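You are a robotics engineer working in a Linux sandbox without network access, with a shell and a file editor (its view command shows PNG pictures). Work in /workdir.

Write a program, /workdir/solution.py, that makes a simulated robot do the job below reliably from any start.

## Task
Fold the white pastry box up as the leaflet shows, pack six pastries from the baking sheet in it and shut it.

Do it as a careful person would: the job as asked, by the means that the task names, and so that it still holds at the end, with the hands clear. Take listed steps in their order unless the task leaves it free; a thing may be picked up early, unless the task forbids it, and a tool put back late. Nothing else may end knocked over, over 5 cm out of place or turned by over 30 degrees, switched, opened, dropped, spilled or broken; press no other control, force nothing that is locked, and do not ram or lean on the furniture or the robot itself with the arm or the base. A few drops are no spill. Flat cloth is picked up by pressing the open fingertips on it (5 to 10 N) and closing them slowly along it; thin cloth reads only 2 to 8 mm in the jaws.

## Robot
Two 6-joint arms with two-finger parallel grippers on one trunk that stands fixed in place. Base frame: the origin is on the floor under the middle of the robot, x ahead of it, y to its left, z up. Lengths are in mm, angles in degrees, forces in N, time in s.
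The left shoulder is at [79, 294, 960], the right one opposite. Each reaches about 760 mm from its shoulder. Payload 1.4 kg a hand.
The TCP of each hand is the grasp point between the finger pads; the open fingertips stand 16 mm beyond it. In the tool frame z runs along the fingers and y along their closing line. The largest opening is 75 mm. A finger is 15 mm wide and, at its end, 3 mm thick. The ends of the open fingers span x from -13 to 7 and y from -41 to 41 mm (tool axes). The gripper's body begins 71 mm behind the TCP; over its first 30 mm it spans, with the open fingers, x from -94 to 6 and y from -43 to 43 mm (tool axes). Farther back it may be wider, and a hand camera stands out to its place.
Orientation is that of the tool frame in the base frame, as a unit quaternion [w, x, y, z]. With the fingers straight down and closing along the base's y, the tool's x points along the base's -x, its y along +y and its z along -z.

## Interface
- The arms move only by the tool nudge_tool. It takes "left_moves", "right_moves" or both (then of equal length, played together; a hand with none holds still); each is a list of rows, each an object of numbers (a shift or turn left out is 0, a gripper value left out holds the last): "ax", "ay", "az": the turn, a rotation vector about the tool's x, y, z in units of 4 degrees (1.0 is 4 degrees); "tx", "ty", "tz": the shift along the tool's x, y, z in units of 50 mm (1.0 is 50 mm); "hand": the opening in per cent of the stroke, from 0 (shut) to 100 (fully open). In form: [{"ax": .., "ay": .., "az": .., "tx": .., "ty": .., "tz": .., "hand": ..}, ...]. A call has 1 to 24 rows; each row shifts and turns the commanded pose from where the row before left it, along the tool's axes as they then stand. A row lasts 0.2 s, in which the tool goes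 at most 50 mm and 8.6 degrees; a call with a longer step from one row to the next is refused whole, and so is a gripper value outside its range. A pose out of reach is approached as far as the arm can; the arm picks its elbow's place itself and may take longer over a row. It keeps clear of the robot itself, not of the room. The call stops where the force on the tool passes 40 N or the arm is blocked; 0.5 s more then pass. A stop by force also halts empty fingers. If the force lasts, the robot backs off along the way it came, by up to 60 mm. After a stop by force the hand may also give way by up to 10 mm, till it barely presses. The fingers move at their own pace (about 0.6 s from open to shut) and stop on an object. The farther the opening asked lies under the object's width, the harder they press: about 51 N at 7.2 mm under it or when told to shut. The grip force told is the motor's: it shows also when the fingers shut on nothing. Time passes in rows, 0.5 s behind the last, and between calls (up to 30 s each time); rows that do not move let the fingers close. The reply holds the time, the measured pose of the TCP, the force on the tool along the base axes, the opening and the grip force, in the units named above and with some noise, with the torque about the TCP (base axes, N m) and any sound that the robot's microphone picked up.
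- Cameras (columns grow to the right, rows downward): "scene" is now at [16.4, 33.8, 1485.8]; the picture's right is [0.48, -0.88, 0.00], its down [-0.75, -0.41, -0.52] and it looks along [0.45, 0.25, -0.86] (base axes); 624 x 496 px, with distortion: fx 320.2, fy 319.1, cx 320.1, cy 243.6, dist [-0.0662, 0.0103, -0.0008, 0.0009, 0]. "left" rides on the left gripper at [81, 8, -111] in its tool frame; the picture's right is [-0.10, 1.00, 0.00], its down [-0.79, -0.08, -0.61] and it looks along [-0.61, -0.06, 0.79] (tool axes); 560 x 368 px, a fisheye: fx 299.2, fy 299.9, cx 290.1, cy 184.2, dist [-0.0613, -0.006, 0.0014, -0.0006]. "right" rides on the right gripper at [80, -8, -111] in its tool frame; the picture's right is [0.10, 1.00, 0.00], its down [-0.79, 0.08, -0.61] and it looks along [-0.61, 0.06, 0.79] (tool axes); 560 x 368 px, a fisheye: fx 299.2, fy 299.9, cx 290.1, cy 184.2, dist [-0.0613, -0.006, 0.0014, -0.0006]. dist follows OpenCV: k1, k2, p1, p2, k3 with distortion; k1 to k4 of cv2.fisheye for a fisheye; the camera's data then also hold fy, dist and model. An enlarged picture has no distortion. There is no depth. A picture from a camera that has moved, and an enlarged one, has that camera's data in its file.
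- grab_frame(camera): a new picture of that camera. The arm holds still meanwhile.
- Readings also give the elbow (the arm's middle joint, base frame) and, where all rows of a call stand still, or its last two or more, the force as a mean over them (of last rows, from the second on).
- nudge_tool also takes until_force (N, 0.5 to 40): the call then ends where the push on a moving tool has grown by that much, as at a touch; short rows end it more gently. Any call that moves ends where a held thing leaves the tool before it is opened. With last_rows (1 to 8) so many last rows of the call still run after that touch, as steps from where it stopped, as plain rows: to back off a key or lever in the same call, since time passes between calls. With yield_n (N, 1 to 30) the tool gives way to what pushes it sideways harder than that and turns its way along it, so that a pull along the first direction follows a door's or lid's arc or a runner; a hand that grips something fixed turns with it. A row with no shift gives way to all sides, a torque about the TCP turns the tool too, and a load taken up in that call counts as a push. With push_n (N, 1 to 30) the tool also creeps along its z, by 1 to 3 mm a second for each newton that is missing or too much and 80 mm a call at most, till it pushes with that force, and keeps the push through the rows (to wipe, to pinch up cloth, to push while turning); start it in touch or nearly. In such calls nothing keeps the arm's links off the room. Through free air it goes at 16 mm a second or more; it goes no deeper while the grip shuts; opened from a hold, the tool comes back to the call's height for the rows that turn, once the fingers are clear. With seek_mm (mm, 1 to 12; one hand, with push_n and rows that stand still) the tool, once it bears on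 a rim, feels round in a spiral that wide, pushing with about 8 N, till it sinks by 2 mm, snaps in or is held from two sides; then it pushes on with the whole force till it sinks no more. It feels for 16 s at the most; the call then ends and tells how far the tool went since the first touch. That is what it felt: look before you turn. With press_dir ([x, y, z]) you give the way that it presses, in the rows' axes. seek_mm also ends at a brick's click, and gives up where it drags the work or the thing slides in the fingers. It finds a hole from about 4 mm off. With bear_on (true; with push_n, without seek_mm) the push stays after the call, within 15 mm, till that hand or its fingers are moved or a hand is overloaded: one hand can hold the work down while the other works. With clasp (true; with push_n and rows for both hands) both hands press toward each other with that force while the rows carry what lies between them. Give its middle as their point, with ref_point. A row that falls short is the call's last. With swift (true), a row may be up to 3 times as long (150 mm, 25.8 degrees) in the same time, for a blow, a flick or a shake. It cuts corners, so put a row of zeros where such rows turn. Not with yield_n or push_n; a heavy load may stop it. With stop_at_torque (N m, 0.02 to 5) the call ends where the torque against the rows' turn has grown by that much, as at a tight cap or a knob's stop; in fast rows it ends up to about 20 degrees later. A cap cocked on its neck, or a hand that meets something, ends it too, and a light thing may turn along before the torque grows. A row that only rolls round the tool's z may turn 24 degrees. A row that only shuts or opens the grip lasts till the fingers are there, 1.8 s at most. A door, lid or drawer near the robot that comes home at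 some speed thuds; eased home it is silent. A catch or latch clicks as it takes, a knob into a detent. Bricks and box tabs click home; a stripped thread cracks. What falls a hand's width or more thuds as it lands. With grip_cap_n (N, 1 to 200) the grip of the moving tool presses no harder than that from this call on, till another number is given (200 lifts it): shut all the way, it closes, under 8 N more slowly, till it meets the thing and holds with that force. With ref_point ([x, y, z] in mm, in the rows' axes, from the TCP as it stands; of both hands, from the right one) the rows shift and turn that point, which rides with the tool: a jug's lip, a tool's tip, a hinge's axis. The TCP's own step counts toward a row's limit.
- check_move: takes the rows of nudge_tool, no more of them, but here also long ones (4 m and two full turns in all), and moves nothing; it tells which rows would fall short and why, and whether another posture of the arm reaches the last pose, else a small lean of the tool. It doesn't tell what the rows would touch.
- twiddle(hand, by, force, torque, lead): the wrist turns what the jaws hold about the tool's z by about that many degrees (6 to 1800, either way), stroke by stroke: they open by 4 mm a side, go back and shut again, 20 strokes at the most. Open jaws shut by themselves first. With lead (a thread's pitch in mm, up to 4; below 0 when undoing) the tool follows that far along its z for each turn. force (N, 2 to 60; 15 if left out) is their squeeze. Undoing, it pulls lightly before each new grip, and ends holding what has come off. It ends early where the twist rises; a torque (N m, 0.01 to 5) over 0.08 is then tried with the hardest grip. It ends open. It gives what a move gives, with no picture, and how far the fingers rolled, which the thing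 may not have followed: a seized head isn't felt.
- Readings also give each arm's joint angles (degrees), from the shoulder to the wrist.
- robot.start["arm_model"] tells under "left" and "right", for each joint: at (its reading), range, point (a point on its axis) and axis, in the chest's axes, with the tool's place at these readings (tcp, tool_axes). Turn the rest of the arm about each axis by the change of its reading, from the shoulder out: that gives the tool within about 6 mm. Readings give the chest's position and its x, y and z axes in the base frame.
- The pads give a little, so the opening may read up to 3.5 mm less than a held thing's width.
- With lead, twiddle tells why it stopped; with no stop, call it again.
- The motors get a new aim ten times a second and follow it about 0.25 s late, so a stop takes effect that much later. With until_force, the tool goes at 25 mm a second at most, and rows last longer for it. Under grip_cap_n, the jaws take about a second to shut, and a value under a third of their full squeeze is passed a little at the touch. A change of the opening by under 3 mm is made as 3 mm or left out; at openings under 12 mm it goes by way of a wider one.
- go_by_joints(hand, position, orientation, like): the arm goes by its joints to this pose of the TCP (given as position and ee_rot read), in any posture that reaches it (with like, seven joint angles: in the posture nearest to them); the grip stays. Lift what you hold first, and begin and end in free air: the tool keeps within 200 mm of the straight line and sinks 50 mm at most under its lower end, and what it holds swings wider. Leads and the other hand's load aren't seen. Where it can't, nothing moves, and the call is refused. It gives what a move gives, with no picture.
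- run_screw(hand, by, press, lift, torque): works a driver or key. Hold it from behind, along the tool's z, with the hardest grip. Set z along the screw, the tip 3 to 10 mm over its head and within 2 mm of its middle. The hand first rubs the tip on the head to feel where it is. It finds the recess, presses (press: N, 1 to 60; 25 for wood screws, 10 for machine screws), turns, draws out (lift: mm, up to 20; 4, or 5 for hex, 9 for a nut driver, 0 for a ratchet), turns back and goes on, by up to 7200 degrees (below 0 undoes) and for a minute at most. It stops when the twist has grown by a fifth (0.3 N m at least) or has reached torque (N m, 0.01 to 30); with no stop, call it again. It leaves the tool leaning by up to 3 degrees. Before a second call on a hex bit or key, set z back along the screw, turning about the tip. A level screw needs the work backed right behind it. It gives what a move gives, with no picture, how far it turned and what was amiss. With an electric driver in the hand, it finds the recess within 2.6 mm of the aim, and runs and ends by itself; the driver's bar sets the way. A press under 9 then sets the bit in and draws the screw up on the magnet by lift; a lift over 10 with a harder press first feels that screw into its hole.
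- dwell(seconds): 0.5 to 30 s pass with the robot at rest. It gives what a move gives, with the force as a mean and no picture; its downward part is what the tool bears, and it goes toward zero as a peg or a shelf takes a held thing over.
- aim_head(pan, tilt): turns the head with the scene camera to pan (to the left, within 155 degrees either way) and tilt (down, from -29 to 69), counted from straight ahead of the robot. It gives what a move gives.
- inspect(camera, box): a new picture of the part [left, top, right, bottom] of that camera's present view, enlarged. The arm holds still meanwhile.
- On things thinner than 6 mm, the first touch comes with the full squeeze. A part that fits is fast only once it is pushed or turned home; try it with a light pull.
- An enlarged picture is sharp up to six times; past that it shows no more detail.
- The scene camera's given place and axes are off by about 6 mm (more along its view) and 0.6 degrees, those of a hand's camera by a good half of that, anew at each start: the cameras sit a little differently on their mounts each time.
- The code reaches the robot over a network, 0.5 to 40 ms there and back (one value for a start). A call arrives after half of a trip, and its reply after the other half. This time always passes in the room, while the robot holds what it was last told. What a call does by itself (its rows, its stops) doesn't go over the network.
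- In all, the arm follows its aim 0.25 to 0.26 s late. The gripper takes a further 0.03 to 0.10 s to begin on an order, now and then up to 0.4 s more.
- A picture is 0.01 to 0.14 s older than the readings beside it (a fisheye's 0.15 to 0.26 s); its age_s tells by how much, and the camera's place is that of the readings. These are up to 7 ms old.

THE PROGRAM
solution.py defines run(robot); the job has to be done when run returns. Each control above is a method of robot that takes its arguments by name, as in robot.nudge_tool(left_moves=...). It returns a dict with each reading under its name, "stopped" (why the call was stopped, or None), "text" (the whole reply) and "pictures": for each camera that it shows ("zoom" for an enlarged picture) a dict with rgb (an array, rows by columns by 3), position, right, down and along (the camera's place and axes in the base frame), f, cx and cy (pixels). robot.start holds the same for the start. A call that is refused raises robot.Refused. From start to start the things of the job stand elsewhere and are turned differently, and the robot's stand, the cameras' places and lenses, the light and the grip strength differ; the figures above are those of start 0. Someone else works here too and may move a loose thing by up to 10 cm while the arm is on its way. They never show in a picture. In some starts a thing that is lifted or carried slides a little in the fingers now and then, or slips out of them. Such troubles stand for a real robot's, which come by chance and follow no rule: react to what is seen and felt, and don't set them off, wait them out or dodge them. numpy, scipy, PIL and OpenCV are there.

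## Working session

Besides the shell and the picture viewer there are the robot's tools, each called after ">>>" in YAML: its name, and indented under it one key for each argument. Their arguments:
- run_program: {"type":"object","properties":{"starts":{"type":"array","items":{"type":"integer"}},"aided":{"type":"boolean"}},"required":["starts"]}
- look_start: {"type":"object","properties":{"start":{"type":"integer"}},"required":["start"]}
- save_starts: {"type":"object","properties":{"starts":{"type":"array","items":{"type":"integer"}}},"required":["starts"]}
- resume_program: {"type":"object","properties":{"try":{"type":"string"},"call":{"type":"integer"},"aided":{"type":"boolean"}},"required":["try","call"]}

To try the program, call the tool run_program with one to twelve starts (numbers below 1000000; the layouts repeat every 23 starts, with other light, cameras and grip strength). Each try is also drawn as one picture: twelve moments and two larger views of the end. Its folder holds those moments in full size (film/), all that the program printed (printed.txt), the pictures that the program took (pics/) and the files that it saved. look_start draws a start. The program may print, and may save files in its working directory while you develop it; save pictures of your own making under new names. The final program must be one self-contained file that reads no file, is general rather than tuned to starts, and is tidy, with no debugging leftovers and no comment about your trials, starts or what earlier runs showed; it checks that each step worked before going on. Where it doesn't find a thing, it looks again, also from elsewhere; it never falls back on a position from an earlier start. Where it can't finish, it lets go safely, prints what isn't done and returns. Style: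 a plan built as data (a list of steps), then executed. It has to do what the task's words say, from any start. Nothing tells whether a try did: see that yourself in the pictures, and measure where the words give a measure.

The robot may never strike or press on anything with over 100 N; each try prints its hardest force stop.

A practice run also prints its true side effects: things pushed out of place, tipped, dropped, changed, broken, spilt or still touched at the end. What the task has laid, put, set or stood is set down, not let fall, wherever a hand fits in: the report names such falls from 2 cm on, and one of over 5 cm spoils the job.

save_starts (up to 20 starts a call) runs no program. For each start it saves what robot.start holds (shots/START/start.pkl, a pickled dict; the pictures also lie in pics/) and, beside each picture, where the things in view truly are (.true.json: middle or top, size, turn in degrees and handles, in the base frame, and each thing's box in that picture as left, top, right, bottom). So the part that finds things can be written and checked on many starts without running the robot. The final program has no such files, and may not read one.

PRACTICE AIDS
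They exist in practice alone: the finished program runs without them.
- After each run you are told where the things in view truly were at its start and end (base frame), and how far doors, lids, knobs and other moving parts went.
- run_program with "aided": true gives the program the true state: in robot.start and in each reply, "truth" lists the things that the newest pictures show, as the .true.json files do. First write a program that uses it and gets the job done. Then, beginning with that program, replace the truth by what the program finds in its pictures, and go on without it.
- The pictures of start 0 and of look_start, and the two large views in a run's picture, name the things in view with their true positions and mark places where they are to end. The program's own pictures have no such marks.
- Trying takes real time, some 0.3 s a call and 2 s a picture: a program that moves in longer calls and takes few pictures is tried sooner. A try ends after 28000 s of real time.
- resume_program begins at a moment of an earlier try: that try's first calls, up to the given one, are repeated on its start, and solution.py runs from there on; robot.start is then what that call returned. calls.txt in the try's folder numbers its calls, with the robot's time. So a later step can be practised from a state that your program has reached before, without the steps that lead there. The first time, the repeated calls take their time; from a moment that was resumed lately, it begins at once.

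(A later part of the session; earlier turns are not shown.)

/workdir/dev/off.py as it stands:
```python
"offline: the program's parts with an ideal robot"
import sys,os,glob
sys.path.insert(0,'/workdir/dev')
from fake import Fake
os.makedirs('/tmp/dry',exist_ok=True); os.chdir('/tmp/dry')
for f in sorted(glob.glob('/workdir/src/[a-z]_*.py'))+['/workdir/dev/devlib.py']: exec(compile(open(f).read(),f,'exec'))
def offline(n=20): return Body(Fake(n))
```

```bash
cd /workdir; cat dev/devlib.py; cat dev/fake.py; cat dev/v18.py; cat dev/v20.py; cat dev/v21.py; cat dev/lg
```

```text
# ---- development helpers
import pickle, os, json, time, sys, types, traceback
DRY=os.getcwd().startswith('/tmp/dry')
np.set_printoptions(precision=1,suppress=True,linewidth=220)
_m=types.ModuleType('sol'); sys.modules['sol']=_m
for _k,_v in list(globals().items()):
    if isinstance(_v,type) and _k in 'Aim Arm Body Box Crease View Room Eyes Job Hands Grasp Fit HandShot'.split(): _v.__module__='sol'; setattr(_m,_k,_v)
G=types.SimpleNamespace(most=800,quiet=0,robot=None,gauge=None,help=False,stop=None,spy=True,t0=time.time(),job=None)
def r1(x): return round(float(x),1) if isinstance(x,(float,np.floating)) else x
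def log(*a):
    if not G.quiet:
        with open('log.txt','a') as f: f.write(' '.join(str(r1(x)) for x in a).replace('np.float64','').replace('np.int64','')+'\n')
short=lambda k:''.join(w[0] for w in k.split())
def records(d,name='looks.pkl'):
    with open(d+'/'+name,'rb') as f:
        while True:
            try: r=pickle.load(f)
            except EOFError: return
            r['lens']['rgb']=cv2.imdecode(r.pop('png'),1); yield r
class Counted:
    def __init__(s,robot,n=0): s._r=robot; s.n=n; s.start=robot.start; s.Refused=robot.Refused; s.truth={}; s.pastries=[]; s.note(robot.start); s.t=robot.start['time_s']
    def note(s,r):
        s.fresh={}
        for t in r.get('truth') or []:
            n=t['name']; n=n[17:] if n.startswith('white pastry box ') else n
            s.truth[n]=t; s.fresh[n]=t
        s.seen=[t for t in r.get('truth') or [] if t['name']=='pastry']
    def __getattr__(s,k):
        f=getattr(s._r,k)
        def g(**kw):
            s.n+=1
            if s.n>G.most: raise SystemError('too many calls')
            r=f(**kw); s.t=r.get('time_s',s.t)
            if r.get('pictures'): s.note(r)
            return r
        return g
def exact_box(things):
    t=things['white pastry box']; v=vec(t['centre'][0],t['centre'][1],t['yaw']); folds={k:h['now'] for k,h in things.items() if 'now' in h and k in PANELS}
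    def res(p):
        b=Box(*p,folds); r=[*(p-v)]
        for k,h in G.robot.fresh.items():
            if k in PANELS and 'pivot' in h and PANELS[k].parent=='base': r+=list((np.array(h['pivot'])-b.crease(k).origin)[:2])
        return r
    return Box(*least_squares(res,v).x,folds)
def aided(): return not DRY and 'white pastry box' in G.robot.truth
def true_box():
    t=exact_box(G.robot.truth); cal,true=G.gauge; p=cal.at(true.local(vec(t.x,t.y,TABLE)))
    return Box(p[0],p[1],wrap(t.yaw+cal.yaw-true.yaw),t.folds)
def true_pastries(): return [G.gauge[0].at(G.gauge[1].local(np.array(t['centre']))) for t in G.robot.seen]
def keep(eyes,view,kind,**k):
    with open('looks.pkl','ab') as f:
        pickle.dump(dict(n=G.robot.n,kind=kind,lens={a:b for a,b in view.lens.items() if a!='rgb'},png=cv2.imencode('.png',view.rgb)[1],place=view.place,axes=view.axes,hidden=cv2.imencode('.png',view.hidden)[1],
            room=(cv2.imencode('.png',np.minimum(eyes.room.inside,255).astype(np.uint8))[1],cv2.imencode('.png',eyes.room.things.astype(np.uint8))[1],eyes.room.tint,eyes.room.red,eyes.room.light),
            truth=true_box() if aided() and G.gauge else None,fresh=list(G.robot.fresh),pastries=true_pastries() if aided() and G.gauge else None,**k),f)
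def unkeep(r):
    room=Room.__new__(Room); i,t,room.tint,room.red,room.light=r['room']; room.inside=cv2.imdecode(i,0).astype(float); room.things=cv2.imdecode(t,0).astype(float); room.chart()
    eyes=Eyes(None); eyes.room=room
    return eyes,View(r['lens'],r['place'],r['axes'],cv2.imdecode(r['hidden'],0))
def spy(job,names):
    if G.quiet or not G.spy or not aided(): return ''
    v=job.eyes.close_up(job.box); keep(job.eyes,v,'spy',prior=job.box); t=true_box(); f=G.robot.fresh
    return ' '.join(f"{short(k)}{'' if k in f else '?'}={t.fold(k):.0f}" for k in PANELS if short(k) in names.split())+(f" tilt {f['white pastry box']['tilt']}" if f.get('white pastry box',{}).get('tilt') else '')
def _wrap(cls,name):
    def deco(f):
        old=getattr(cls,name); setattr(cls,name,lambda s,*a,**k:f(old,s,*a,**k))
    return deco
@_wrap(Job,'rehearse')
def _(old,s,*a):
    G.quiet+=1
    try: return old(s,*a)
    finally: G.quiet-=1
@_wrap(Eyes,'close_up')
def _(old,s,box): G.zoom=old(s,box); return G.zoom
@_wrap(Eyes,'calibrate')
def _(old,s,box):
    b=old(s,box)
    if aided(): G.gauge=(b,exact_box(G.robot.truth)); log('  gauge',vec(b.x-G.gauge[1].x,b.y-G.gauge[1].y,wrap(b.yaw-G.gauge[1].yaw)))
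    log(f'[{G.robot.n} {G.robot.t:.0f}s] blank',vec(b.x,b.y,b.yaw)); return b
@_wrap(Eyes,'hand_shot')
def _(old,s,arm):
    shot=old(s,arm)
    if not DRY: keep(s,shot.view(arm.offset,arm.mount),'hand')
    return shot
@_wrap(Eyes,'find')
def _(old,s,box,doubts):
    try: b=old(s,box,doubts)
    except Failed:
        if not(G.help and aided()): keep(s,G.zoom,'find',prior=box,doubts=doubts,got=None); raise
        b=None
    keep(s,s.wide,'wide',prior=box); keep(s,G.zoom,'find',prior=box,doubts=doubts,got=b)
    line=f'[{G.robot.n} {G.robot.t:.0f}s] q{s.quality[0]}/{s.quality[1]}'
    if b: line+=f' {vec(b.x,b.y,b.yaw)} '+' '.join(f'{short(k)}={b.fold(k):.0f}' for k in NAMES if k in doubts or abs(b.fold(k)-box.fold(k))>3)
    if aided():
        t=true_box(); bad=b is None
        if b:
            e={k:b.fold(k)-t.fold(k) for k in G.robot.fresh if k in PANELS}; bad=b.apart(t)>8 or any(abs(v)>(12 if k in ROLLED else 6) for k,v in e.items())
            line+=f' | err {vec(b.x-t.x,b.y-t.y,wrap(b.yaw-t.yaw))} '+' '.join(f'{short(k)}{v:+.0f}' for k,v in e.items() if abs(v)>2.5)
        if bad: line+=' WRONG '+' '.join(f'{short(k)}={v:.0f}' for k,v in t.folds.items() if abs(v)>2 and k in G.robot.fresh)
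        if bad and G.help: b=replace(t,folds={**(b or box).folds,**{k:t.fold(k) for k in G.robot.fresh if k in PANELS and (abs(t.fold(k))>1 or (b or box).fold(k))}})
    log(line); return b
@_wrap(Eyes,'glance')
def _(old,s,box,doubts):
    b=old(s,box,doubts); keep(s,G.zoom,'glance',prior=box,doubts=doubts,got=b); t=true_box() if aided() else None
    if b is None or 'lid' in doubts: log('  glance',s.quality,b and vec(b.x-box.x,b.y-box.y,b.yaw-box.yaw,b.fold('back wall'),b.fold('lid')),'true',t and vec(t.x-box.x,t.y-box.y,wrap(t.yaw-box.yaw),t.fold('back wall'),t.fold('lid')))
    if G.help and t:
        if 'lid' in doubts: s.hand_shot(s.body.right)
        if 'lid' in doubts and 'lid' in G.robot.fresh: return t
        return (b or box) if t.apart(box)<9 else None
    return b
@_wrap(Eyes,'pastry_near')
def _(old,s,arm,place):
    p=old(s,arm,place); t=min(true_pastries(),key=lambda t:np.linalg.norm(t-p),default=None) if aided() else None
    log('    hand sees',(p-place)[:2],'' if t is None else ('true',t-place)); return p
def checkpoint(job,number):
    b=job.body; r,rep,w=b.robot,b.reply,job.eyes.wide; b.robot=None; b.reply={'text':'','stopped':None}
    pickle.dump((job,G.gauge,r.n,r.truth),open(f'ck_{number}.pkl','wb')); b.robot,b.reply=r,rep
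def run(robot,resume=None):
    G.robot=robot=Counted(robot); first=0; steps=plan()
    if resume:
        job,G.gauge,robot.n,robot.truth=pickle.load(open(resume,'rb')); job.body.robot=robot; job.body.reply=robot.start; first=int(resume.split('_')[-1][:-4])
    else: body=Body(robot); job=Job(body,Eyes(body))
    G.job=job
    try:
        for number,step in list(enumerate(steps))[first:G.stop]:
            if not DRY: checkpoint(job,number)
            log(f'== {number} {step.text} (call {robot.n})')
            if not carry_out(job,step): log('NOT DONE',step.text); print('Not done:',step.text); break
        else: log('ALL DONE'); print('all done')
    except Exception: log(traceback.format_exc()); raise
    log(f'end {robot.t:.0f}s real {time.time()-G.t0:.0f}s')
import pickle,numpy as np,json,sys,os,time,glob,functools
from scipy.spatial.transform import Rotation as Ro
from scipy.spatial import cKDTree
@functools.lru_cache(200)
def _hp(gap):
    P=[]
    for z in np.arange(16,-72,-7.):
        x0=np.interp(-z,[-16,12,58,71],[-5,-28,-85,-90]); t=np.interp(-z,[-16,12,55],[2.5,6,25])
        P+=[(x,sd*(gap/2+y),z) for x in np.linspace(x0,6,7) for y in(0,t) for sd in(1,-1)]
    P+=[(x,y,z) for x in np.linspace(-94,6,8) for y in np.linspace(-45,45,7) for z in(-71,-90,-110,-135)]
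    P+=[(-44+45*np.cos(a),45*np.sin(a),z) for a in np.arange(0,6.28,.4) for z in np.arange(-140,-300,-15.)]
    P+=[(88+x,y,-120+z) for x in(-18,0,18) for y in(-25,0,25) for z in(-18,0,18)]+[(x,0,-160+x/2.2) for x in range(0,80,10)]
    return np.array(P,float)
def hand_points(gap): return _hp(round(gap))
class Fake:
    "ideal kinematic robot, to try the rows offline"
    class Refused(Exception): pass
    room=None
    def __init__(s,n):
        s.start=pickle.load(open(f'/workdir/shots/{n}/start.pkl','rb')); s.calls=0; s.rows=0
        s.things=[t for f in sorted(glob.glob(f'/workdir/shots/{n}/pics/000_*.true.json')) for t in json.load(open(f))['things']]
        s.r=dict(s.start,stopped=None,text=''); s.P={}
        for h in('left','right'):
            w,x,y,z=s.r[h+'_ee_rot']; s.P[h]=[np.array(s.r[h+'_position'],float),Ro.from_quat([x,y,z,w]).as_matrix()]
    def nudge_tool(s,**kw):
        s.calls+=1; n=0; track={}
        for h in('left','right'):
            p,R=s.P[h]; rows=kw.get(h+'_moves',[]); track[h]=[(p,R)]; n=max(n,len(rows)); assert len(rows)<=24
            for r in rows:
                t=np.array([r.get(k,0) for k in('tx','ty','tz')])*50.; a=np.array([r.get(k,0) for k in('ax','ay','az')])*4.
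                assert np.linalg.norm(t)<=50 and np.linalg.norm(a)<=8.6,(t,a)
                p=p+R@t; R=R@Ro.from_rotvec(np.radians(a)).as_matrix()
                if 'hand' in r: s.r[h+'_finger_gap']=max(2.5,r['hand']*.75)
                track[h].append((p,R))
            s.P[h]=[p,R]; x,y,z,w=Ro.from_matrix(R).as_quat(); s.r[h+'_position']=p; s.r[h+'_ee_rot']=[w,x,y,z]
        worst=[1e9]*3
        for i in range(1,n+1):
            pts={}
            for h in track:
                p,R=track[h][min(i,len(track[h])-1)]; pts[h]=hand_points(s.r[h+'_finger_gap'])@R.T+p; P=pts[h]; B=P[hand_points(0)[:,2]<-30]
                worst[1]=min(worst[1],s.room.spare(B) if s.room else 99); worst[2]=min(worst[2],np.maximum(P[:,0]-150,P[:,2]-895).min())
            if np.linalg.norm(pts['left'].mean(0)-pts['right'].mean(0))<450: worst[0]=min(worst[0],cKDTree(pts['left']).query(pts['right'],distance_upper_bound=30)[0].min())
        if worst[0]<22 or worst[1]<4 or worst[2]<12:
            with open('log.txt','a') as f: f.write(f'  !! call {s.calls}: hands {worst[0]:.0f} table {worst[1]:.0f} plate {worst[2]:.0f}\n')
        s.rows+=n; s.r['time_s']+=.5+.2*n
        return dict(s.r,pictures={})
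    def dwell(s,seconds): s.r['time_s']+=seconds; return dict(s.r,pictures={})
    def aim_head(s,**k): return dict(s.r,pictures={})
if __name__=='__main__':
    src=open('/workdir/solution.py').read()
    for S in map(int,sys.argv[1:]):
        os.makedirs(f'/tmp/dry{S}',exist_ok=True); os.chdir(f'/tmp/dry{S}'); open('log.txt','w')
        exec(src[:src.index('# ---- launch')] if '# ---- launch' in src else src)
        def _read(self,reply):
            w,x,y,z=reply[self.name+'_ee_rot']; self.note(np.array(reply[self.name+'_position'],float),Rotation.from_quat([x,y,z,w]).as_matrix(),self.told if hasattr(self,'told') else np.array(reply[self.name+'_joint angles'],float)[JOINTS]); self.gap=float(reply[self.name+'_finger_gap'])
        Arm.read=_read
        _rf=Arm.row_for
        Arm.row_for=lambda self,q,torque,gap,_rf=_rf:_rf(self,q,torque*0,gap)
        Body.grips=lambda *a:True
        f=Fake(S); B=[t for t in f.things if t['name']=='white pastry box'][0]; blank=Box(*B['centre'][:2],B['yaw'])
        P=[np.array(c) for c in {tuple(t['centre']) for t in f.things if t['name']=='pastry'}]
        d=f'/workdir/runs/059_start{S}'; body0=Body(f)
        if os.path.exists(d):
            r=next(records(d,'data.pkl')); v=View.of(r['lens'])
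            for a,(q,g) in zip(body0.arms,r['arms']): a.true_angles=lambda q=q:q
        else: v=View.of(f.start['pictures']['scene'])
        v.hidden=paint(v,[p for a in body0.arms for p in arm_parts(a)],3); room=Room(v)
        seen=room.search(v,blank,np.arange(-3,4,1.5),40)[0]; v=v.moved(vec(blank.x-seen.x,blank.y-seen.y,0,0,0,0)); room=Room(v); room.update(v,blank); f.room=room
        L=sorted(glob.glob(f'/workdir/runs/*_start{S}/looks.pkl'))
        if L: room=f.room=unkeep(next(r for r in records(os.path.dirname(L[-1])) if r['kind']=='find'))[0].room
        for p in P: room.things[np.linalg.norm(GROUND[...,:2]-p[:2],axis=-1)<50]=LOW
        room.chart()
        im=sample(v.rgb,v.pixels(GROUND)).copy()
        for m,c in((room.inside>0,(0,255,0)),(room.inside>25,(0,155,0)),(room.things==LOW,(255,255,0)),(room.things==SOFT,(255,0,255)),(room.things==TALL,(0,0,255)),(silhouette(v,Box(400,290,-92)),(0,255,255))): im[m&(distance_to(~m)<5)]=c
        cv2.imwrite('room.png',im[::-1,::-1,::-1])
        def survey(s):
            s.room=room
            for a in s.body.arms: a.room=room
            return blank
        def calibrate(s,box):
            for a in s.body.arms:
                for aim in viewpoints(a,box): s.body.travel({a:aim})
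                s.body.park(a)
            return box
        def find(s,box,doubts):
            log(f'[{f.calls} {f.r["time_s"]:.0f}s]',vec(box.x,box.y,box.yaw),'leeway',room.leeway(box,[(box.x,box.y,box.yaw)])[0]); j=G.job
            j.pastries[:]=[p for p in j.pastries]; return box
        inside=[]
        Eyes.survey,Eyes.calibrate,Eyes.find=survey,calibrate,find
        Eyes.glance=lambda s,b,d:b; Eyes.pastry_near=lambda s,a,p:p; Eyes.pastries=lambda s:P+[G.job.box.at(p) for p in inside]
        def moved(s,a,b,old=Hands.move_pastry):
            old(s,a,b)
            if not G.quiet: P[:]=[p for p in P if p is not a]; inside.append(s.box.local(b))
        Hands.move_pastry=moved
        def carried(s,goal,old=Hands.carry_toward):
            R=room.route(s.box,goal); log('  route',len(R),'leeway',room.leeway(s.box,[(p.x,p.y,p.yaw) for p in R]).min()); old(s,goal)
        Hands.carry_toward=carried
        t=time.time(); run(f); L=open('log.txt').read()
        print(S,'pastries',len(P)+len(inside),'DONE' if 'ALL DONE' in L else 'NOT',f.calls,'calls',round(f.r['time_s']),'s; cpu',round(time.time()-t),'failed',L.count('FAILED'),'!!',L.count('!!'),'carries',L.count('route'),flush=True)
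exec(open('/workdir/dev/off.py').read())
G.quiet=1
class Open(Room):
    def __init__(s):
        s.inside=np.full(GROUND.shape[:2],200.); s.things=np.zeros(GROUND.shape[:2]); s.chart()
room=Open()
body=Body(Fake(20)); eyes=Eyes(body); eyes.room=room; job=Job(body,eyes)
for a in body.arms: a.room=room
body.park(*body.arms)
exec(open('/workdir/dev/v18.py').read())
x=float(sys.argv[1])
for yaw in range(-90,91,20):
    b=Box(x,280,yaw); job.box=b; n='left side'
    print(x,yaw,[r1(job.rehearse(Job.lever,(n,),b.folded({n:a}))) for a in(0,13,24)],[r1(job.rehearse(Job.carry_toward,(Box(400,290,-92,{n:a}),),b.folded({n:a}))) for a in(19,28,38)],flush=True)
exec(open('/workdir/dev/off.py').read())
R=[r for d in('061_start0','061_start9','061_start20','061_start12') for r in list(r for r in records('/workdir/runs/'+d) if r['kind']=='find' and r['got'])[3::4]]
for ROUND,TOL in((1,3.5),(1,1),(1,.3),(.5,1),(1.4,1),(0,1)):
    M=[];E=[]; P={}
    for r in R:
        eyes,view=unkeep(r); fit=eyes.measure(view,r['got'],{}); t=r['truth']; M.append(fit.matched/fit.expected); E.append([fit.box.x-t.x,fit.box.y-t.y,wrap(fit.box.yaw-t.yaw)])
        e=Edges(view,fit.box,eyes.room); off,found=e.steps(card_map(view),view.hidden,2); ok=found&(abs(off)<1.3)
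        for p in np.unique(e.panel): P[p]=P.get(p,0)+vec(ok[e.panel==p].sum(),(e.panel==p).sum())
    print(ROUND,TOL,np.round(100*np.percentile(M,(0,10,50))),np.round(np.std(E,0),2).tolist(),' '.join(f'{short(NAMES[p])}:{v[0]/v[1]*100:.0f}({v[1]:.0f})' for p,v in sorted(P.items())))
#!/bin/bash
# lg RUN_START [from-step [to-step]]
awk -v a=${2:-0} -v b=${3:-99} '/^== /{n=$2} n>=a&&n<=b' /workdir/runs/${1%_*}_start${1#*_}/log.txt | sed -E "s/Grasp\(name=|length=|, depth|side=|along=|slant=//g; s/ +/ /g" | cut -c1-${W:-170}
```

View /workdir/start0/pics/000_scene.png

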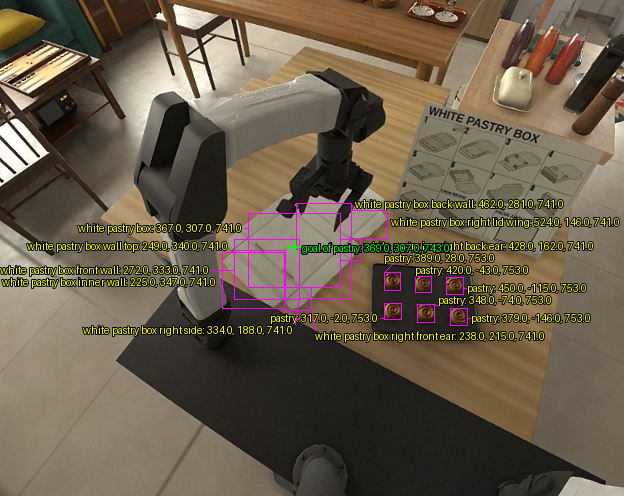

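```bash
cd /workdir; W=170 dev/lg 061_0 10 18; echo; W=170 dev/lg 061_9 10 12
```

```text
== 10 fold the front wall up (call 288)
 pose [390. 300. 0.] margin 9.5 of 3
 take ('left side', 43.1, 1, 0, 0=14.0), 89)
 pinch 2.4 [-2.1 0.6 -4.3] [-1.2 -1.5 5.1]
[301 571s] q421/455 [389. 300.7 -0.2] ls=88 | err [ 0.4 -0.7 -0.4] 
 pose [389. 300.7 -0.2] here margin 11.8 of 1
 tip (38, 'left side')
 pinch 2.2 [-1.8 -0.9 -4. ] [-0.7 1.9 5. ]
[316 609s] q408/458 [388.6 301.1 -0.6] ls=88 fw=51 | err [ 0.5 -0.4 -0.3] 
== 11 roll the inner wall in till its tabs click (call 316)
 pose [420. 265. 15.] margin 12.0 of 1
 take ('right side', 43.1, 1, 0, 0=14.0), 89)
 pinch 2.4 [-3.2 -0.2 -7.7] [-0.8 0.3 3.1]
[329 627s] q394/455 [418.4 266.3 14.6] rs=88 | err [ 0.4 -0.1 -0. ] 
 pose [418.4 266.3 14.6] here margin 15.0 of 1
 roll (-40, -25, 1)
 hold (20, -70, -90, (0, 35)) [-2.4 0.2 1.3] F [ 0.2 -0.5 -18.6]
 gain 1.0 miss [3.1 3.6 8.2] F [ 0.3 1.5 -0.9] gap 62.3 62 fw=80 wt=3 iw=2
 gain 0.9 miss [2.5 2.5 7.4] F [ 0.3 3.1 -2. ] gap 62.2 62 fw=91 wt=8 iw=7
 gain 1.0 miss [2.6 1.3 8.1] F [ 0.8 4.7 -4.5] gap 62.2 62 fw=91 wt=17 iw=13
 gain 1.1 miss [1.7 4. 5.8] F [-0.6 2.7 -6. ] gap 62.4 62 fw=91 wt=39 iw=13
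 gain 1.1 miss [2.5 4.4 2.7] F [-1.8 -0.5 -7. ] gap 62.8 62 fw=91 wt=61 iw=13
 gain 1.0 miss [-5.5 -2.8 -7.9] F [-0.8 -0.9 -9. ] gap 62.9 62 fw=90 wt=98 iw=15
 persist stopped in row 2 (right hand): the arm was blocked (hand on something outside); the commanded pose is now the measured one
 persist stopped in row 6 (right hand): the arm was blocked (hand on something outside); the commanded pose is now the measured one
 persist stopped in row 6 (right hand): the arm was blocked (hand on something outside); the commanded pose is now the measured one
 gain 0.9 miss [0. 0. 0.] F [0. 0. 0.] gap 42.2 42.3 fw=86 wt=90 iw=42
 persist stopped in row 6 (right hand): the held thing left the tool; the commanded pose is now the measured one
 persist stopped in row 7 (right hand): the held thing left the tool; the commanded pose is now the measured one
 gain 0.9 miss [-11. -11.1 -18. ] F [ 0. 0.7 -9.1] gap 28.9 28.7 fw=88 wt=94 iw=58
 gain 0.9 miss [-13. -11.1 -17.8] F [ 0.5 0.1 -3.9] gap 23.9 21.3 fw=88 wt=96 iw=63
 gain 0.9 miss [-12.3 -2.1 -10.6] F [ 1.1 -0.8 -0.4] gap 23.6 9.7 fw=88 wt=95 iw=64 tilt 3
 squeezed 19.2 fw=88 wt=83 iw=82 tilt 3
 persist stopped in row 8 (right hand): the arm was blocked; the commanded pose is now the measured one
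 persist stopped in row 8 (right hand): the arm was blocked; the commanded pose is now the measured one
 persist stopped in row 8 (right hand): the arm was blocked; the commanded pose is now the measured one
 pressed 25 9.5 [0. 0. 0.] fw=90 wt=74 iw=106
 persist stopped in row 8 (right hand): the arm was blocked; the commanded pose is now the measured one
 persist stopped in row 8 (right hand): the arm was blocked; the commanded pose is now the measured one
 persist stopped in row 8 (right hand): the arm was blocked; the commanded pose is now the measured one
 pressed 14 9.7 [0. 0. 0.] fw=90 wt=77 iw=102
 persist stopped in row 8 (right hand): the arm was blocked; the commanded pose is now the measured one
 persist stopped in row 8 (right hand): the arm was blocked; the commanded pose is now the measured one
 persist stopped in row 8 (right hand): the arm was blocked; the commanded pose is now the measured one
 pressed 10 9.8 [0. 0. 0.] fw=90 wt=78 iw=101
ASTRAY right [ 0. -2. 2. -2.2 1.1 0.6]
ASTRAY left [ 3.4 2. 5.3 -5.7 8.2 0.6]
[383 706s] q386/523 [413.3 261.5 14.7] fw=92 wt=90 iw=100 | err [ 0.2 -0.7 -0.2] 
== 12 raise the back wall and the lid (call 383)
 pose [420. 270. -7.] margin 12.0 of 1
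 take ('left side', 43.1, 1, 0, 0=14.0), 89)
 pinch 2.2 [2.3 5.3 0.7] [-0.4 -0.8 1.2]
[397 727s] q350/511 [421.3 267.9 -6.5] ls=88 | err [ 0.5 -0.4 -0.5] 
 pose [421.3 267.9 -6.5] here margin 15.0 of 1
 tip (34, 'left side')
 pinch 2.0 [0.5 3.2 0.3] [-0.6 -0.7 1.8]
[412 750s] q346/512 [422.4 268.9 -6.3] ls=88 bw=17 | err [ 0.6 -0.5 -0.3] 
== 13 fold the lid's flap in (call 412)
 pose [460. 245. 15.] margin 12.0 of 1
 take ('right side', 43.1, 1, 0, 0=14.0), 89)
 pinch 2.2 [2.7 1.7 1.9] [-0.1 -0.2 -0.8]
[425 769s] q375/480 [464. 244.2 15. ] rs=90 fw=89 | err [ 0. -0.3 -0.2] 
 pose [464. 244.2 15. ] here margin 15.0 of 1
 take ('lid flap', 35.1, -1, 0, 20=12), 25)
 pinch 2.3 [ 1.2 -1.6 6.6] [-0.1 -0.3 -2.2]
 bent 100.8 [2.3 3.4 2.9] [-0.3 1.3 -7.9]
[439 800s] q338/437 [463.5 243.4 15.4] bw=16 lf=59 | err [ 0.5 -1. 0.1] 
== 14 fold the lid's right wing in (call 439)
 pose [350. 350. -90.] margin 12.0 of 2
 take ('right side', 43.1, 1, 0, 0=14.0), 89)
 pinch 2.2 [5.6 1.4 5.2] [ 0.4 -0.5 -1.3]
[453 823s] q362/502 [348.9 354.5 -89.8] rs=88 | err [-0.2 -0.1 -0.2] wt+10
 pose [348.9 354.5 -89.8] here margin 15.0 of 1
 take ('right lid wing', 35.1, 1, 25, -20=12), 36)
 pinch 2.3 [1.3 6.2 9.3] [-1. -1. -1.3]
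 bent 157.1 [-6.6 6.1 1.8] [ 1.9 0.2 -7.2]
[468 859s] q429/582 [347.6 357.2 -89.6] bw=15 rlw=92 | err [-0.4 0.1 -0.5] lfe-3 wt+10
== 15 fold the lid's left wing in (call 468)
 pose [380. 250. -90.] margin 12.0 of 1
 take ('left side', 43.1, -1, 0, 0=14.0), 89)
 pinch 2.2 [0.9 2.9 0.1] [-0.2 -0.1 0.2]
[481 876s] q431/587 [382. 252.7 -89.5] ls=88 | err [-1.2 0. -0.3] lfe-4 wt+11
 pose [382. 252.7 -89.5] here margin 15.0 of 1
 take ('left lid wing', 35.1, -1, 0, 20=12), 36)
 pinch 2.3 [ 0.6 -0.4 8. ] [ 0.4 -0.3 -1.9]
 bent 157.1 [1.8 6.9 2.7] [-0.2 -1.4 -6.3]
[495 911s] q427/590 [383. 252.9 -89.2] bw=15 llw=92 | err [-1.3 -0.2 -0.2] lfe-4 wt+11
== 16 stand the back wall up (call 495)
 pose [420. 270. -7.] margin 11.5 of 1
 take ('left side', 43.1, -1, 42, 0=14.0), 89)
 pinch 2.5 [-0.8 2.3 -0.8] [-0.3 -0.2 0.6]
[508 930s] q413/594 [420.2 271.6 -6.6] ls=88 | err [ 0.3 -1.5 -0.2] 
 pose [420.2 271.6 -6.6] here margin 14.2 of 1
 tip (38, 'left side')
 pinch 2.0 [1.6 2.2 0.3] [-0.5 -0.7 1.5]
[523 964s] q407/592 [423.7 272.6 -6.3] ls=88 bw=31 | err [-0.1 -1.8 -0.3] l-5 bw+4
 pose [423.7 272.6 -6.3] here margin 14.2 of 1
 tip (38, 'left side')
 pinch 2.0 [-0.7 3.2 -0.1] [-0.8 -1.1 2.1]
[538 1000s] q412/593 [426.4 274.4 -5.9] ls=88 bw=35 | err [ 0.1 -1.8 -0.2] l-7 bw+6 WRONG rbe=88 bw=30 rlw=91 ls=88 lbe=88 l=7 lf=58 llw=94
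 pose [426.3 276.2 -5.6] here margin 14.3 of 1
 tip (38, 'left side')
 pinch 2.0 [ 0.5 4. -0.5] [-0.8 -1.4 2.8]
[555 1035s] q268/477 WRONG rbe=88 bw=29 rlw=91 ls=88 lbe=88 l=6 lf=58 llw=94
 pose [429. 252.2 -5. ] here margin 11.7 of 1
 tip (34, 'left side')
 pinch 2.0 [ 1. 3.4 -0. ] [-0.6 -0.9 1.7]
[570 1074s] q379/603 [430.1 252.9 -4.7] ls=88 bw=38 | err [ 0.2 -1.2 -0.2] llw-8 WRONG rbe=88 bw=39 rlw=91 ls=88 lbe=88 l=6 lf=58 llw=101
== 17 pack six pastries (call 570)
 pose [429.9 254.2 -4.5] here margin 13.0 of 1
 pastry left 15 0 -65 8.7 [385.2 31.5 753.5] [58. 36. 12.3]
 hand sees [ 1.5 -2.4] ('true', array([ 0.3, -2.2, -0.5]))
 at [386.7 29.1 753.5] [5.3 2.6 3. ] [-5.2 -2.4 -3.1]
 grip 48.8 0.0
 set 36.6 [ 0.4 -1.7 -1.3] [-0.2 -0.1 -0.6]
[589 1101s] q418/603 [430.2 252.8 -4.7] | err [ 0.3 -1.3 -0.2] 
 pose [430.2 252.8 -4.7] here margin 15.0 of 1
 pastry left 15 0 0 8.7 [311.6 1.9 753.5] [-0. 36. 12.3]
 hand sees [ 1.3 -4. ] ('true', array([ 2. , -2.8, -0.5]))
 at [312.9 -2.1 753.5] [5.9 4. 1.5] [-5.9 -3.5 -1.5]
 grip 47.6 0.0
 set 36.0 [-0.9 -1.1 -0.1] [ 0.1 -0.3 -1.2]
[608 1126s] q421/603 [430.3 252.7 -4.7] | err [ 0.3 -1.4 -0.2] 
 pose [430.3 252.7 -4.7] here margin 14.3 of 1
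 pastry left 15 0 -40 8.7 [413.3 -39.3 753.5] [-58. 36. 12.3]
 hand sees [ 1.1 -3.6] ('true', array([ 3.4, -2.4, -0.5]))
 at [414.4 -42.9 753.5] [6.9 3.4 3.7] [-6.4 -3.1 -3.7]
 grip 50.2 0.0
 set 35.5 [-1. -0.2 3.8] [ 0.9 -0.4 -5.2]
[627 1152s] q417/602 [430.3 252.7 -4.7] | err [ 0.4 -1.5 -0.2] 
 pose [430.3 252.7 -4.7] here margin 15.0 of 1
 pastry left 15 0 0 8.7 [344.3 -70.4 753.5] [ 58. -24. 12.3]
 hand sees [ 1.3 -4.7] ('true', array([ 0.5, -2.4, -0.5]))
 at [345.6 -75.1 753.5] [8.8 1.2 5.6] [-8.4 -1.2 -5.4]
 grip 50.2 0.1
 set 35.8 [1.9 0.6 0.3] [ 0. -0.3 -0.9]
[647 1177s] q415/603 [430.4 252.8 -4.7] | err [ 0.4 -1.4 -0.2] 
 pose [430.4 252.8 -4.7] here margin 15.0 of 1
 pastry left 24 0 -40 8.7 [ 445.6 -110.9 753.5] [ 0. -24. 12.3]
FAILED pack six pastries the pastry is no longer there
[656 1192s] q409/603 [430.3 252.7 -4.7] | err [ 0.4 -1.5 -0.2] 
 pose [430.3 252.7 -4.7] here margin 15.0 of 1
 pastry left 15 0 -65 8.7 [426.5 -51.1 753.5] [ 0. -24. 12.3]
 hand sees [ 1.9 -2.5] ('true', array([ 1.2, -1.5, -0.5]))
 at [428.4 -53.6 753.5] [7.6 1. 4.6] [-7.2 -1. -4.5]
 grip 49.0 0.0
 set 36.8 [-1.7 -3.1 -2.1] [-0.4 -0.2 -0.1]
[676 1218s] q413/603 [430.3 252.7 -4.7] | err [ 0.4 -1.5 -0.2] 
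 pose [430.3 252.7 -4.7] here margin 15.0 of 1
 pastry left 24 0 0 8.7 [ 371.1 -142. 753.5] [-58. -24. 12.3]
 hand sees [ 2.6 -5.4] ('true', array([ 4.9, -2.7, -0.5]))
 at [ 373.7 -147.5 753.5] [8.4 1.7 5.7] [-8. -1.7 -5.5]
 grip 40.0 5.2
 set 36.0 [-0.3 1.5 -0.1] [-0.6 -0.3 0.1]
[696 1246s] q408/602 [430.3 252.7 -4.8] | err [ 0.4 -1.5 -0.2] 
== 18 shut the lid (call 696)
 pose [425. 240. 27.] margin 8.5 of 1
 take ('right side', 43.1, -1, 0, 0=14.0), 89)
 glance (53, 306) None true [-16.4 -65.5 -16.9 31.6 6.7]
FAILED shut the lid the box has been moved
[705 1263s] q399/596 [413.3 185.7 -21.6] bw=33 | err [-0.9 -1.4 -0.2] 
 pose [425. 240. 27.] margin 8.5 of 1
 take ('left side', 43.1, 1, 0, 0=14.0), 89)
 pinch 2.5 [ 0.5 4.5 -1.5] [-1.5 -1.1 3.2]
[719 1287s] q352/510 [429.9 239.1 26.8] ls=87 | err [ 0.2 -1.1 -0.2] 
 pose [429.9 239.1 26.8] here margin 11.5 of 1
 raised [44. 7.2 28. ] [-0.3 -1.6 2.9] bw?=33 l=10 lf=61
 raised [60. 10. 28.] [0.3 1.6 3.6] bw?=33 l=14 lf=60
 raised [76. 11. 28.] [0.2 1.7 4.2] bw?=33 l=17 lf=62
 raised [88. 14. 32.] [-0. 3.3 4.7] bw?=33 l=22 lf=62
 raised [90. 28. 38.] [0.5 2.8 6.2] bw?=33 l=29 lf=62
 raised [90. 43. 44.] [1.3 2.5 5.6] bw?=33 l=45 lf=62
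 raised [90. 57. 46.] [1.6 3. 4.6] bw?=33 l=60 lf=62
 tuck (-40, -50) 50 18.0
 glance (164, 315) [-1. 2.5 -0.1 90.7 59.9] true [-0.7 2.3 0.2 33. 59.8]
FAILED shut the lid the right hand cannot reach [403. 181. 901.]
[752 1324s] q40/130 WRONG rs=89 rbe=89 bw=48 rlw=91 lbe=88 l=31 lf=59 llw=101
 pose [425. 240. 27.] margin 8.5 of 1
 take ('left side', 43.1, 1, -42, 0=14.0), 89)
 glance (27, 151) None true [-24.8 -35.7 4.6 45.9 31.3]
FAILED shut the lid the box has been moved
[761 1337s] q297/410 [344.1 402.7 78.2] rfe=79 lfe=79 wt=116 bw=45 rlw=114 | err [ 0.6 0.1 -0.3] rlw+22 wt+37 WRONG rs=89 rbe=89 bw=46 wt=79 rlw=91 l=32 lf=59 llw=101
 pose [425. 240. 27.] margin 8.5 of 1
 take ('left side', 43.1, 1, -42, 0=14.0), 89)
 pinch 2.2 [-0.5 4.6 -0.1] [-0.2 -0.3 0.5]
[774 1360s] q400/590 [427.3 242.8 28. ] ls=88 | err [-0.5 0.3 -0.3] 
 pose [427.3 242.8 28. ] here margin 11.5 of 1
 raised [60. 32.1 28. ] [1.6 3.6 2.8] bw?=45 l=44 lf=64
 raised [76. 32.1 28. ] [1.4 5.6 0.5] bw?=45 l=49 lf=65
 raised [88. 32.1 32. ] [ 2.4 6.7 -1.4] bw?=45 l=50 lf=64
 raised [90. 32.1 38. ] [ 3.5 9.1 -2.2] bw?=45 l=50 lf=63
 raised [90. 43. 44.] [ 1.8 8.5 -2.4] bw?=45 l=56 lf=63
 raised [90. 57. 46.] [ 2. 8.2 -1.1] bw?=45 l=64 lf=64
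 tuck (-40, -50) 50 17.8
 glance (153, 361) None true [-2.2 3.9 0.2 45.1 63.8]
FAILED shut the lid the right hand cannot reach [403. 182. 906.]
Traceback (most recent call last):
 File "solution.py", line 2037, in carry_out
 job.attempt(step)
 ~~~~~~~~~~~^^^^^^
 File "solution.py", line 1981, in attempt
 step.action(self, *step.arguments)
 ~~~~~~~~~~~^^^^^^^^^^^^^^^^^^^^^^^
 File "solution.py", line 1937, in shut
 self.tuck()
 ~~~~~~~~~^^
 File "solution.py", line 1836, in tuck
 drift = self.body.guide(right, taking(option, lid - 4), np.zeros(3), np.array([back, Z]))
 File "solution.py", line 453, in guide
 self.insist(arm, aim.shifted(drift), pace=pace)
 ~~~~~~~~~~~^^^^^^^^^^^^^^^^^^^^^^^^^^^^^^^^^^^^
 File "solution.py", line 448, in insist
 self.persist({arm: [aim]}, **options)
 ~~~~~~~~~~~~^^^^^^^^^^^^^^^^^^^^^^^^^
 File "solution.py", line 444, in persist
 return self.move(paths, **options)
 ~~~~~~~~~^^^^^^^^^^^^^^^^^^
 File "solution.py", line 427, in move
 rows[arm] += arm.rows_to(aim, count)
 ~~~~~~~~~~~^^^^^^^^^^^^
 File "solution.py", line 304, in rows_to
 raise OutOfReach(f"the {self.name} hand cannot reach {between.point.round()}")
<run_path>.OutOfReach: the right hand cannot reach [403. 182. 906.]

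During handling of the above exception, another exception occurred:

Traceback (most recent call last):
 File "solution.py", line 2188, in run
 if not carry_out(job,step): log('NOT DONE',step.text); print('Not done:',step.text); break
 ~~~~~~~~~^^^^^^^^^^
 File "solution.py", line 2041, in carry_out
 job.let_go()
 ~~~~~~~~~~^^
 File "solution.py", line 1391, in let_go
 self.body.insist(arm, loose.back(45), pace=15)
 ~~~~~~~~~~~~~~~~^^^^^^^^^^^^^^^^^^^^^^^^^^^^^^
 File "solution.py", line 448, in insist
 self.persist({arm: [aim]}, **options)
 ~~~~~~~~~~~~^^^^^^^^^^^^^^^^^^^^^^^^^
 File "solution.py", line 444, in persist
 return self.move(paths, **options)
 ~~~~~~~~~^^^^^^^^^^^^^^^^^^
 File "solution.py", line 435, in move
 self.play({arm: part + [{"hand": part[-1]["hand"]}] * rest for arm, part in rows.items()}, **options)
 ~~~~~~~~~^^^^^^^^^^^^^^^^^^^^^^^^^^^^^^^^^^^^^^^^^^^^^^^^^^^^^^^^^^^^^^^^^^^^^^^^^^^^^^^^^^^^^^^^^^^^
 File "solution.py", line 409, in play
 self.take(self.robot.nudge_tool(**moves, **options))
 ~~~~~~~~~~~~~~~~~~~~~^^^^^^^^^^^^^^^^^^^^
 File "solution.py", line 2093, in g
 if s.n>G.most: raise SystemError('too many calls')
 ^^^^^^^^^^^^^^^^^^^^^^^^^^^^^^^^^^^
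SystemError: too many calls


== 10 fold the front wall up (call 310)
 pose [420. 300. 0.] margin 11.0 of 1
 take ('left side', 43.1, 1, 0, 0=14.0), 89)
 pinch 2.3 [-1.3 4.1 -5.5] [-1.7 -2.8 7.3]
[323 607s] q425/463 [422.2 297.9 -0. ] ls=88 | err [-0.2 -0.9 0.1] 
 pose [422.2 297.9 -0. ] here margin 14.7 of 1
 tip (38, 'left side')
 pinch 2.0 [-1.5 0.9 -3.5] [-0.6 0.4 3.9]
[338 644s] q425/463 [423.1 297.1 0.1] ls=89 fw=52 | err [ 0.2 -0.7 0.5] 
== 11 roll the inner wall in till its tabs click (call 338)
 pose [420. 250. 15.] margin 12.0 of 1
 take ('right side', 43.1, 1, 0, 0=14.0), 89)
 pinch 2.3 [-0.7 0. -3.6] [-0.6 -0.5 1.8]
[351 662s] q376/426 [421.2 251. 15.1] rs=88 | err [ 0.2 -0.7 0.2] 
 pose [421.2 251. 15.1] here margin 15.0 of 1
 roll (-30, -55, 1)
 hold (12, -70, -90, (30, 35)) [ 0.6 1.6 -0.5] F [ -0.2 -0. -17.6]
 gain 1.0 miss [ 0.5 2.8 -0.4] F [0. 0.8 0.7] gap 62.4 62 fw=79 wt=3 iw=2
 gain 0.8 miss [ 0.6 -1.3 -0.7] F [-0.1 2.5 -0.7] gap 62.4 62 fw=91 wt=7 iw=5
 gain 0.8 miss [ 0.5 -5.4 2.2] F [ 0.9 4.8 -3.9] gap 62.0 62 fw=91 wt=14 iw=11
 gain 1.0 miss [ 0.6 -1.4 2.5] F [ 0.7 4.2 -6. ] gap 62.4 62 fw=91 wt=38 iw=12
 gain 1.1 miss [ 1.3 2.2 -3.3] F [-1.1 0.1 -6.3] gap 62.7 62 fw=91 wt=73 iw=12
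 gain 1.0 miss [ 0.1 -1.4 -6.2] F [-0.8 -1.1 -7.8] gap 63.0 62 fw=89 wt=98 iw=16
 gain 0.9 miss [ -3.9 -2.9 -16.7] F [-1.5 -2. -6.1] gap 44.6 42.3 fw=89 wt=98 iw=52
 gain 0.9 miss [ -6.8 0.1 -16.2] F [-1.2 -1.9 -5.3] gap 28.7 28.7 fw=89 wt=97 iw=59
 gain 0.9 miss [ -5.2 2.3 -12.8] F [-0. -1.7 -2. ] gap 23.8 21.3 fw=88 wt=97 iw=61
 gain 0.9 miss [-7.3 9.5 -8.9] F [ 0.8 -2.4 1. ] gap 22.8 9.7 fw=88 wt=95 iw=64
 squeezed 8.6 fw=90 wt=72 iw=108
 pressed 25 8.9 [-3.1 2.8 0.7] fw=90 wt=73 iw=108
 pressed 14 9.2 [-1.9 3.6 1.1] fw=90 wt=80 iw=100
SOUND ['heard: click, click']
 pressed 10 9.2 [-2.3 3.6 -2.7] fw=90 wt=81 iw=100
[395 709s] q358/457 [420.7 250.8 15. ] fw=92 wt=90 iw=100 | err [ 0.4 -0.7 0.3] 
== 12 raise the back wall and the lid (call 395)
 pose [420. 270. -7.] margin 12.0 of 1
 take ('right side', 43.1, 1, 0, 0=14.0), 89)
 pinch 2.3 [-0. 1.3 -3.7] [-0.7 -0.6 1.9]
[408 727s] q376/509 [421.7 270.1 -7. ] rs=88 | err [-0.6 -0.4 0.4] 
 pose [421.7 270.1 -7. ] here margin 15.0 of 1
 tip (38, 'left side')
 pinch 2.0 [-0.8 3.3 -2.8] [-1.3 -2.3 2.9]
[423 749s] q359/503 [421.9 268.6 -7.1] ls=90 bw=17 | err [-0.4 -1. 0.3] 
```

```bash
cd /workdir; cat dev/ed.py dev/off.py; cat runs/062_*/log.txt | head -40; ls runs/061_start0 | head -40
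```

```text
def edit(name,*pairs):
    p='/workdir/'+name; s=open(p).read()
    for a,b in zip(pairs[::2],pairs[1::2]):
        assert s.count(a)==1,(s.count(a),a)
        s=s.replace(a,b)
    open(p,'w').write(s)
def between(name,a,b,new):
    p='/workdir/'+name; s=open(p).read(); i=s.index(a); j=s.index(b,i+1) if b else len(s)
    open(p,'w').write(s[:i]+new+s[j:])
"offline: the program's parts with an ideal robot"
import sys,os,glob
sys.path.insert(0,'/workdir/dev')
from fake import Fake
os.makedirs('/tmp/dry',exist_ok=True); os.chdir('/tmp/dry')
for f in sorted(glob.glob('/workdir/src/[a-z]_*.py'))+['/workdir/dev/devlib.py']: exec(compile(open(f).read(),f,'exec'))
def offline(n=20): return Body(Fake(n))
park ('left', [0.07, 0.39, -0.83, 0.53, -0.08, 0.16], array([-1.8, -0.6, -1.9])) ('right', [0.05, -0.24, -0.12, -0.11, 0.02, 0.14], array([-1.1,  0.6, -2. ]))
rest ('left', [0.07, 0.3, -0.74, 0.44, -0.13, 0.17], array([-2. , -0.5, -2. ])) ('right', [0.05, -0.24, -0.12, -0.11, 0.02, 0.14], array([-1.1,  0.6, -2. ]))
out ('left', [-0.1, 0.1, -0.45, 0.34, -0.13, -0.09], array([-1.2, -0.3, -1.3])) ('right', [-0.07, -0.46, 0.89, -0.21, -0.08, -0.22], array([2.5, 1.8, 0.9]))
park ('left', [0.03, 0.42, 0.02, -0.3, -0.17, 0.25], array([-1.6, -0.1,  2.3])) ('right', [0.08, 0.28, -0.48, -0.22, 0.22, 0.4], array([-2.6,  2.4, -1. ]))
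out ('left', [-0.03, -0.18, 0.12, 0.21, 0.07, -0.04], array([ 1.3, -0.8, -0.6])) ('right', [0.11, 0.05, -0.18, 0.46, 0.17, 0.09], array([ 1.2, -0.1, -0.3]))
park ('left', [0.06, 0.18, -0.37, -0.23, 0.2, 0.28], array([-2.2, -2.2, -1. ])) ('right', [-0.02, 0.49, -0.36, -0.39, 0.1, 0.06], array([-2.4,  2.9,  0.7]))
None time_s: 20.8 left_position: [286.5, 517.3, 958.0] left_ee_rot: [0.128, -0.296, 0.946, 0.04] left_contact_force: [-0.3, -0.7, -0.5] left_wrist_torque: 
None time_s: 21.5 left_position: [286.1, 517.7, 958.2] left_ee_rot: [0.127, -0.296, 0.946, 0.041] left_contact_force: [0.5, 0.5, -0.6] left_wrist_torque: [
sync ('left', [0.03, 0.08, -0.2, -0.45, -0.02, 0.28], array([-2.7, -1.9, -0.8])) ('right', [0.09, 0.39, -0.31, -0.45, 0.07, 0.06], array([-2.9,  2.3,  0.4]))
out ('left', [0.08, -0.55, -0.14, 0.45, -0.02, -0.27], array([ 0.2,  0.3, -4. ])) ('right', [-0.18, 0.02, -0.03, 0.35, -0.16, -0.43], array([0.7, 1.9, 0.3]))
park ('left', [-0.27, -0.05, 0.4, -0.04, -0.06, -0.07], array([2.4, 0.2, 1.8])) ('right', [-0.12, -0.28, -0.05, -0.08, 0.15, 0.1], array([ 0.2,  1.4, -1.9]))
left presses ('left', [-0.18, 3.16, 1.67, 0.02, -0.12, -0.27], array([-4.4,  1.2, -3.7])) ('right', [-0.05, -0.08, 0.64, -0.21, -0.08, -0.15], array([1.8, 2.2, 3. ]))
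both ('left', [-0.14, 3.1, 1.7, 0.04, -0.12, -0.23], array([-4.2,  1.4, -4. ])) ('right', [-0.58, 5.12, 2.52, 8.38, -0.4, -0.44], array([-4.4,  3.8,  5.1]))
a move was stopped in row 7 (right hand): the arm was blocked (hand on something outside); the commanded pose is now the measured one
after ('left', [-0.12, 3.27, 1.78, -0.03, 0.07, -0.23], array([-3.5,  0.6, -2.7])) ('right', [0.0, 0.0, 0.0, 0.0, 0.0, 0.0], array([0., 0., 0.]))
ASTRAY left [0.3 3.2 1.2 0.8 0.3 0.3]
ASTRAY right [-0.1 -3.   1.9 -3.4  0.4 -0. ]
park ('left', [-0.08, 0.28, -0.18, -0.61, 0.33, -0.14], array([-1.6, -3.9,  0.4])) ('right', [-0.35, -0.83, 0.91, -0.48, 0.39, 0.17], array([ 3.8,  0.9, -0.2]))
None time_s: 51.0 left_position: [286.2, 517.1, 959.1] left_ee_rot: [0.129, -0.298, 0.945, 0.039] left_contact_force: [1.1, -1.1, 0.8] left_wrist_torque: [
None time_s: 51.8 left_position: [286.2, 517.0, 959.2] left_ee_rot: [0.129, -0.298, 0.945, 0.039] left_contact_force: [0.2, -0.6, 1.1] left_wrist_torque: [
sync ('left', [0.11, 0.28, -0.2, -0.54, 0.28, 0.06], array([-2.5, -2.7,  0.3])) ('right', [0.08, 0.19, -0.42, -0.35, 0.27, 0.4], array([-2.7,  2.7, -1.2]))
out ('left', [-0.23, 0.13, 0.06, -0.07, 0.04, -0.58], array([ 0.2, -2.1,  1. ])) ('right', [0.07, -0.25, 0.35, 0.27, 0.11, -0.48], array([2.4, 1.3, 0.1]))
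park ('left', [0.25, -0.13, 0.3, -0.17, 0.21, 0.53], array([-0.4,  1.4,  0.7])) ('right', [-0.36, 0.06, -0.15, -0.26, -0.02, -0.12], array([-0. ,  3.1, -0.6]))
calls.txt
ck_0.pkl
ck_1.pkl
ck_10.pkl
ck_11.pkl
ck_12.pkl
ck_13.pkl
ck_14.pkl
ck_15.pkl
ck_16.pkl
ck_17.pkl
ck_18.pkl
ck_2.pkl
ck_3.pkl
ck_4.pkl
ck_5.pkl
ck_6.pkl
ck_7.pkl
ck_8.pkl
ck_9.pkl
film
film.png
log.txt
looks.pkl
pics
printed.txt
solution.py
```

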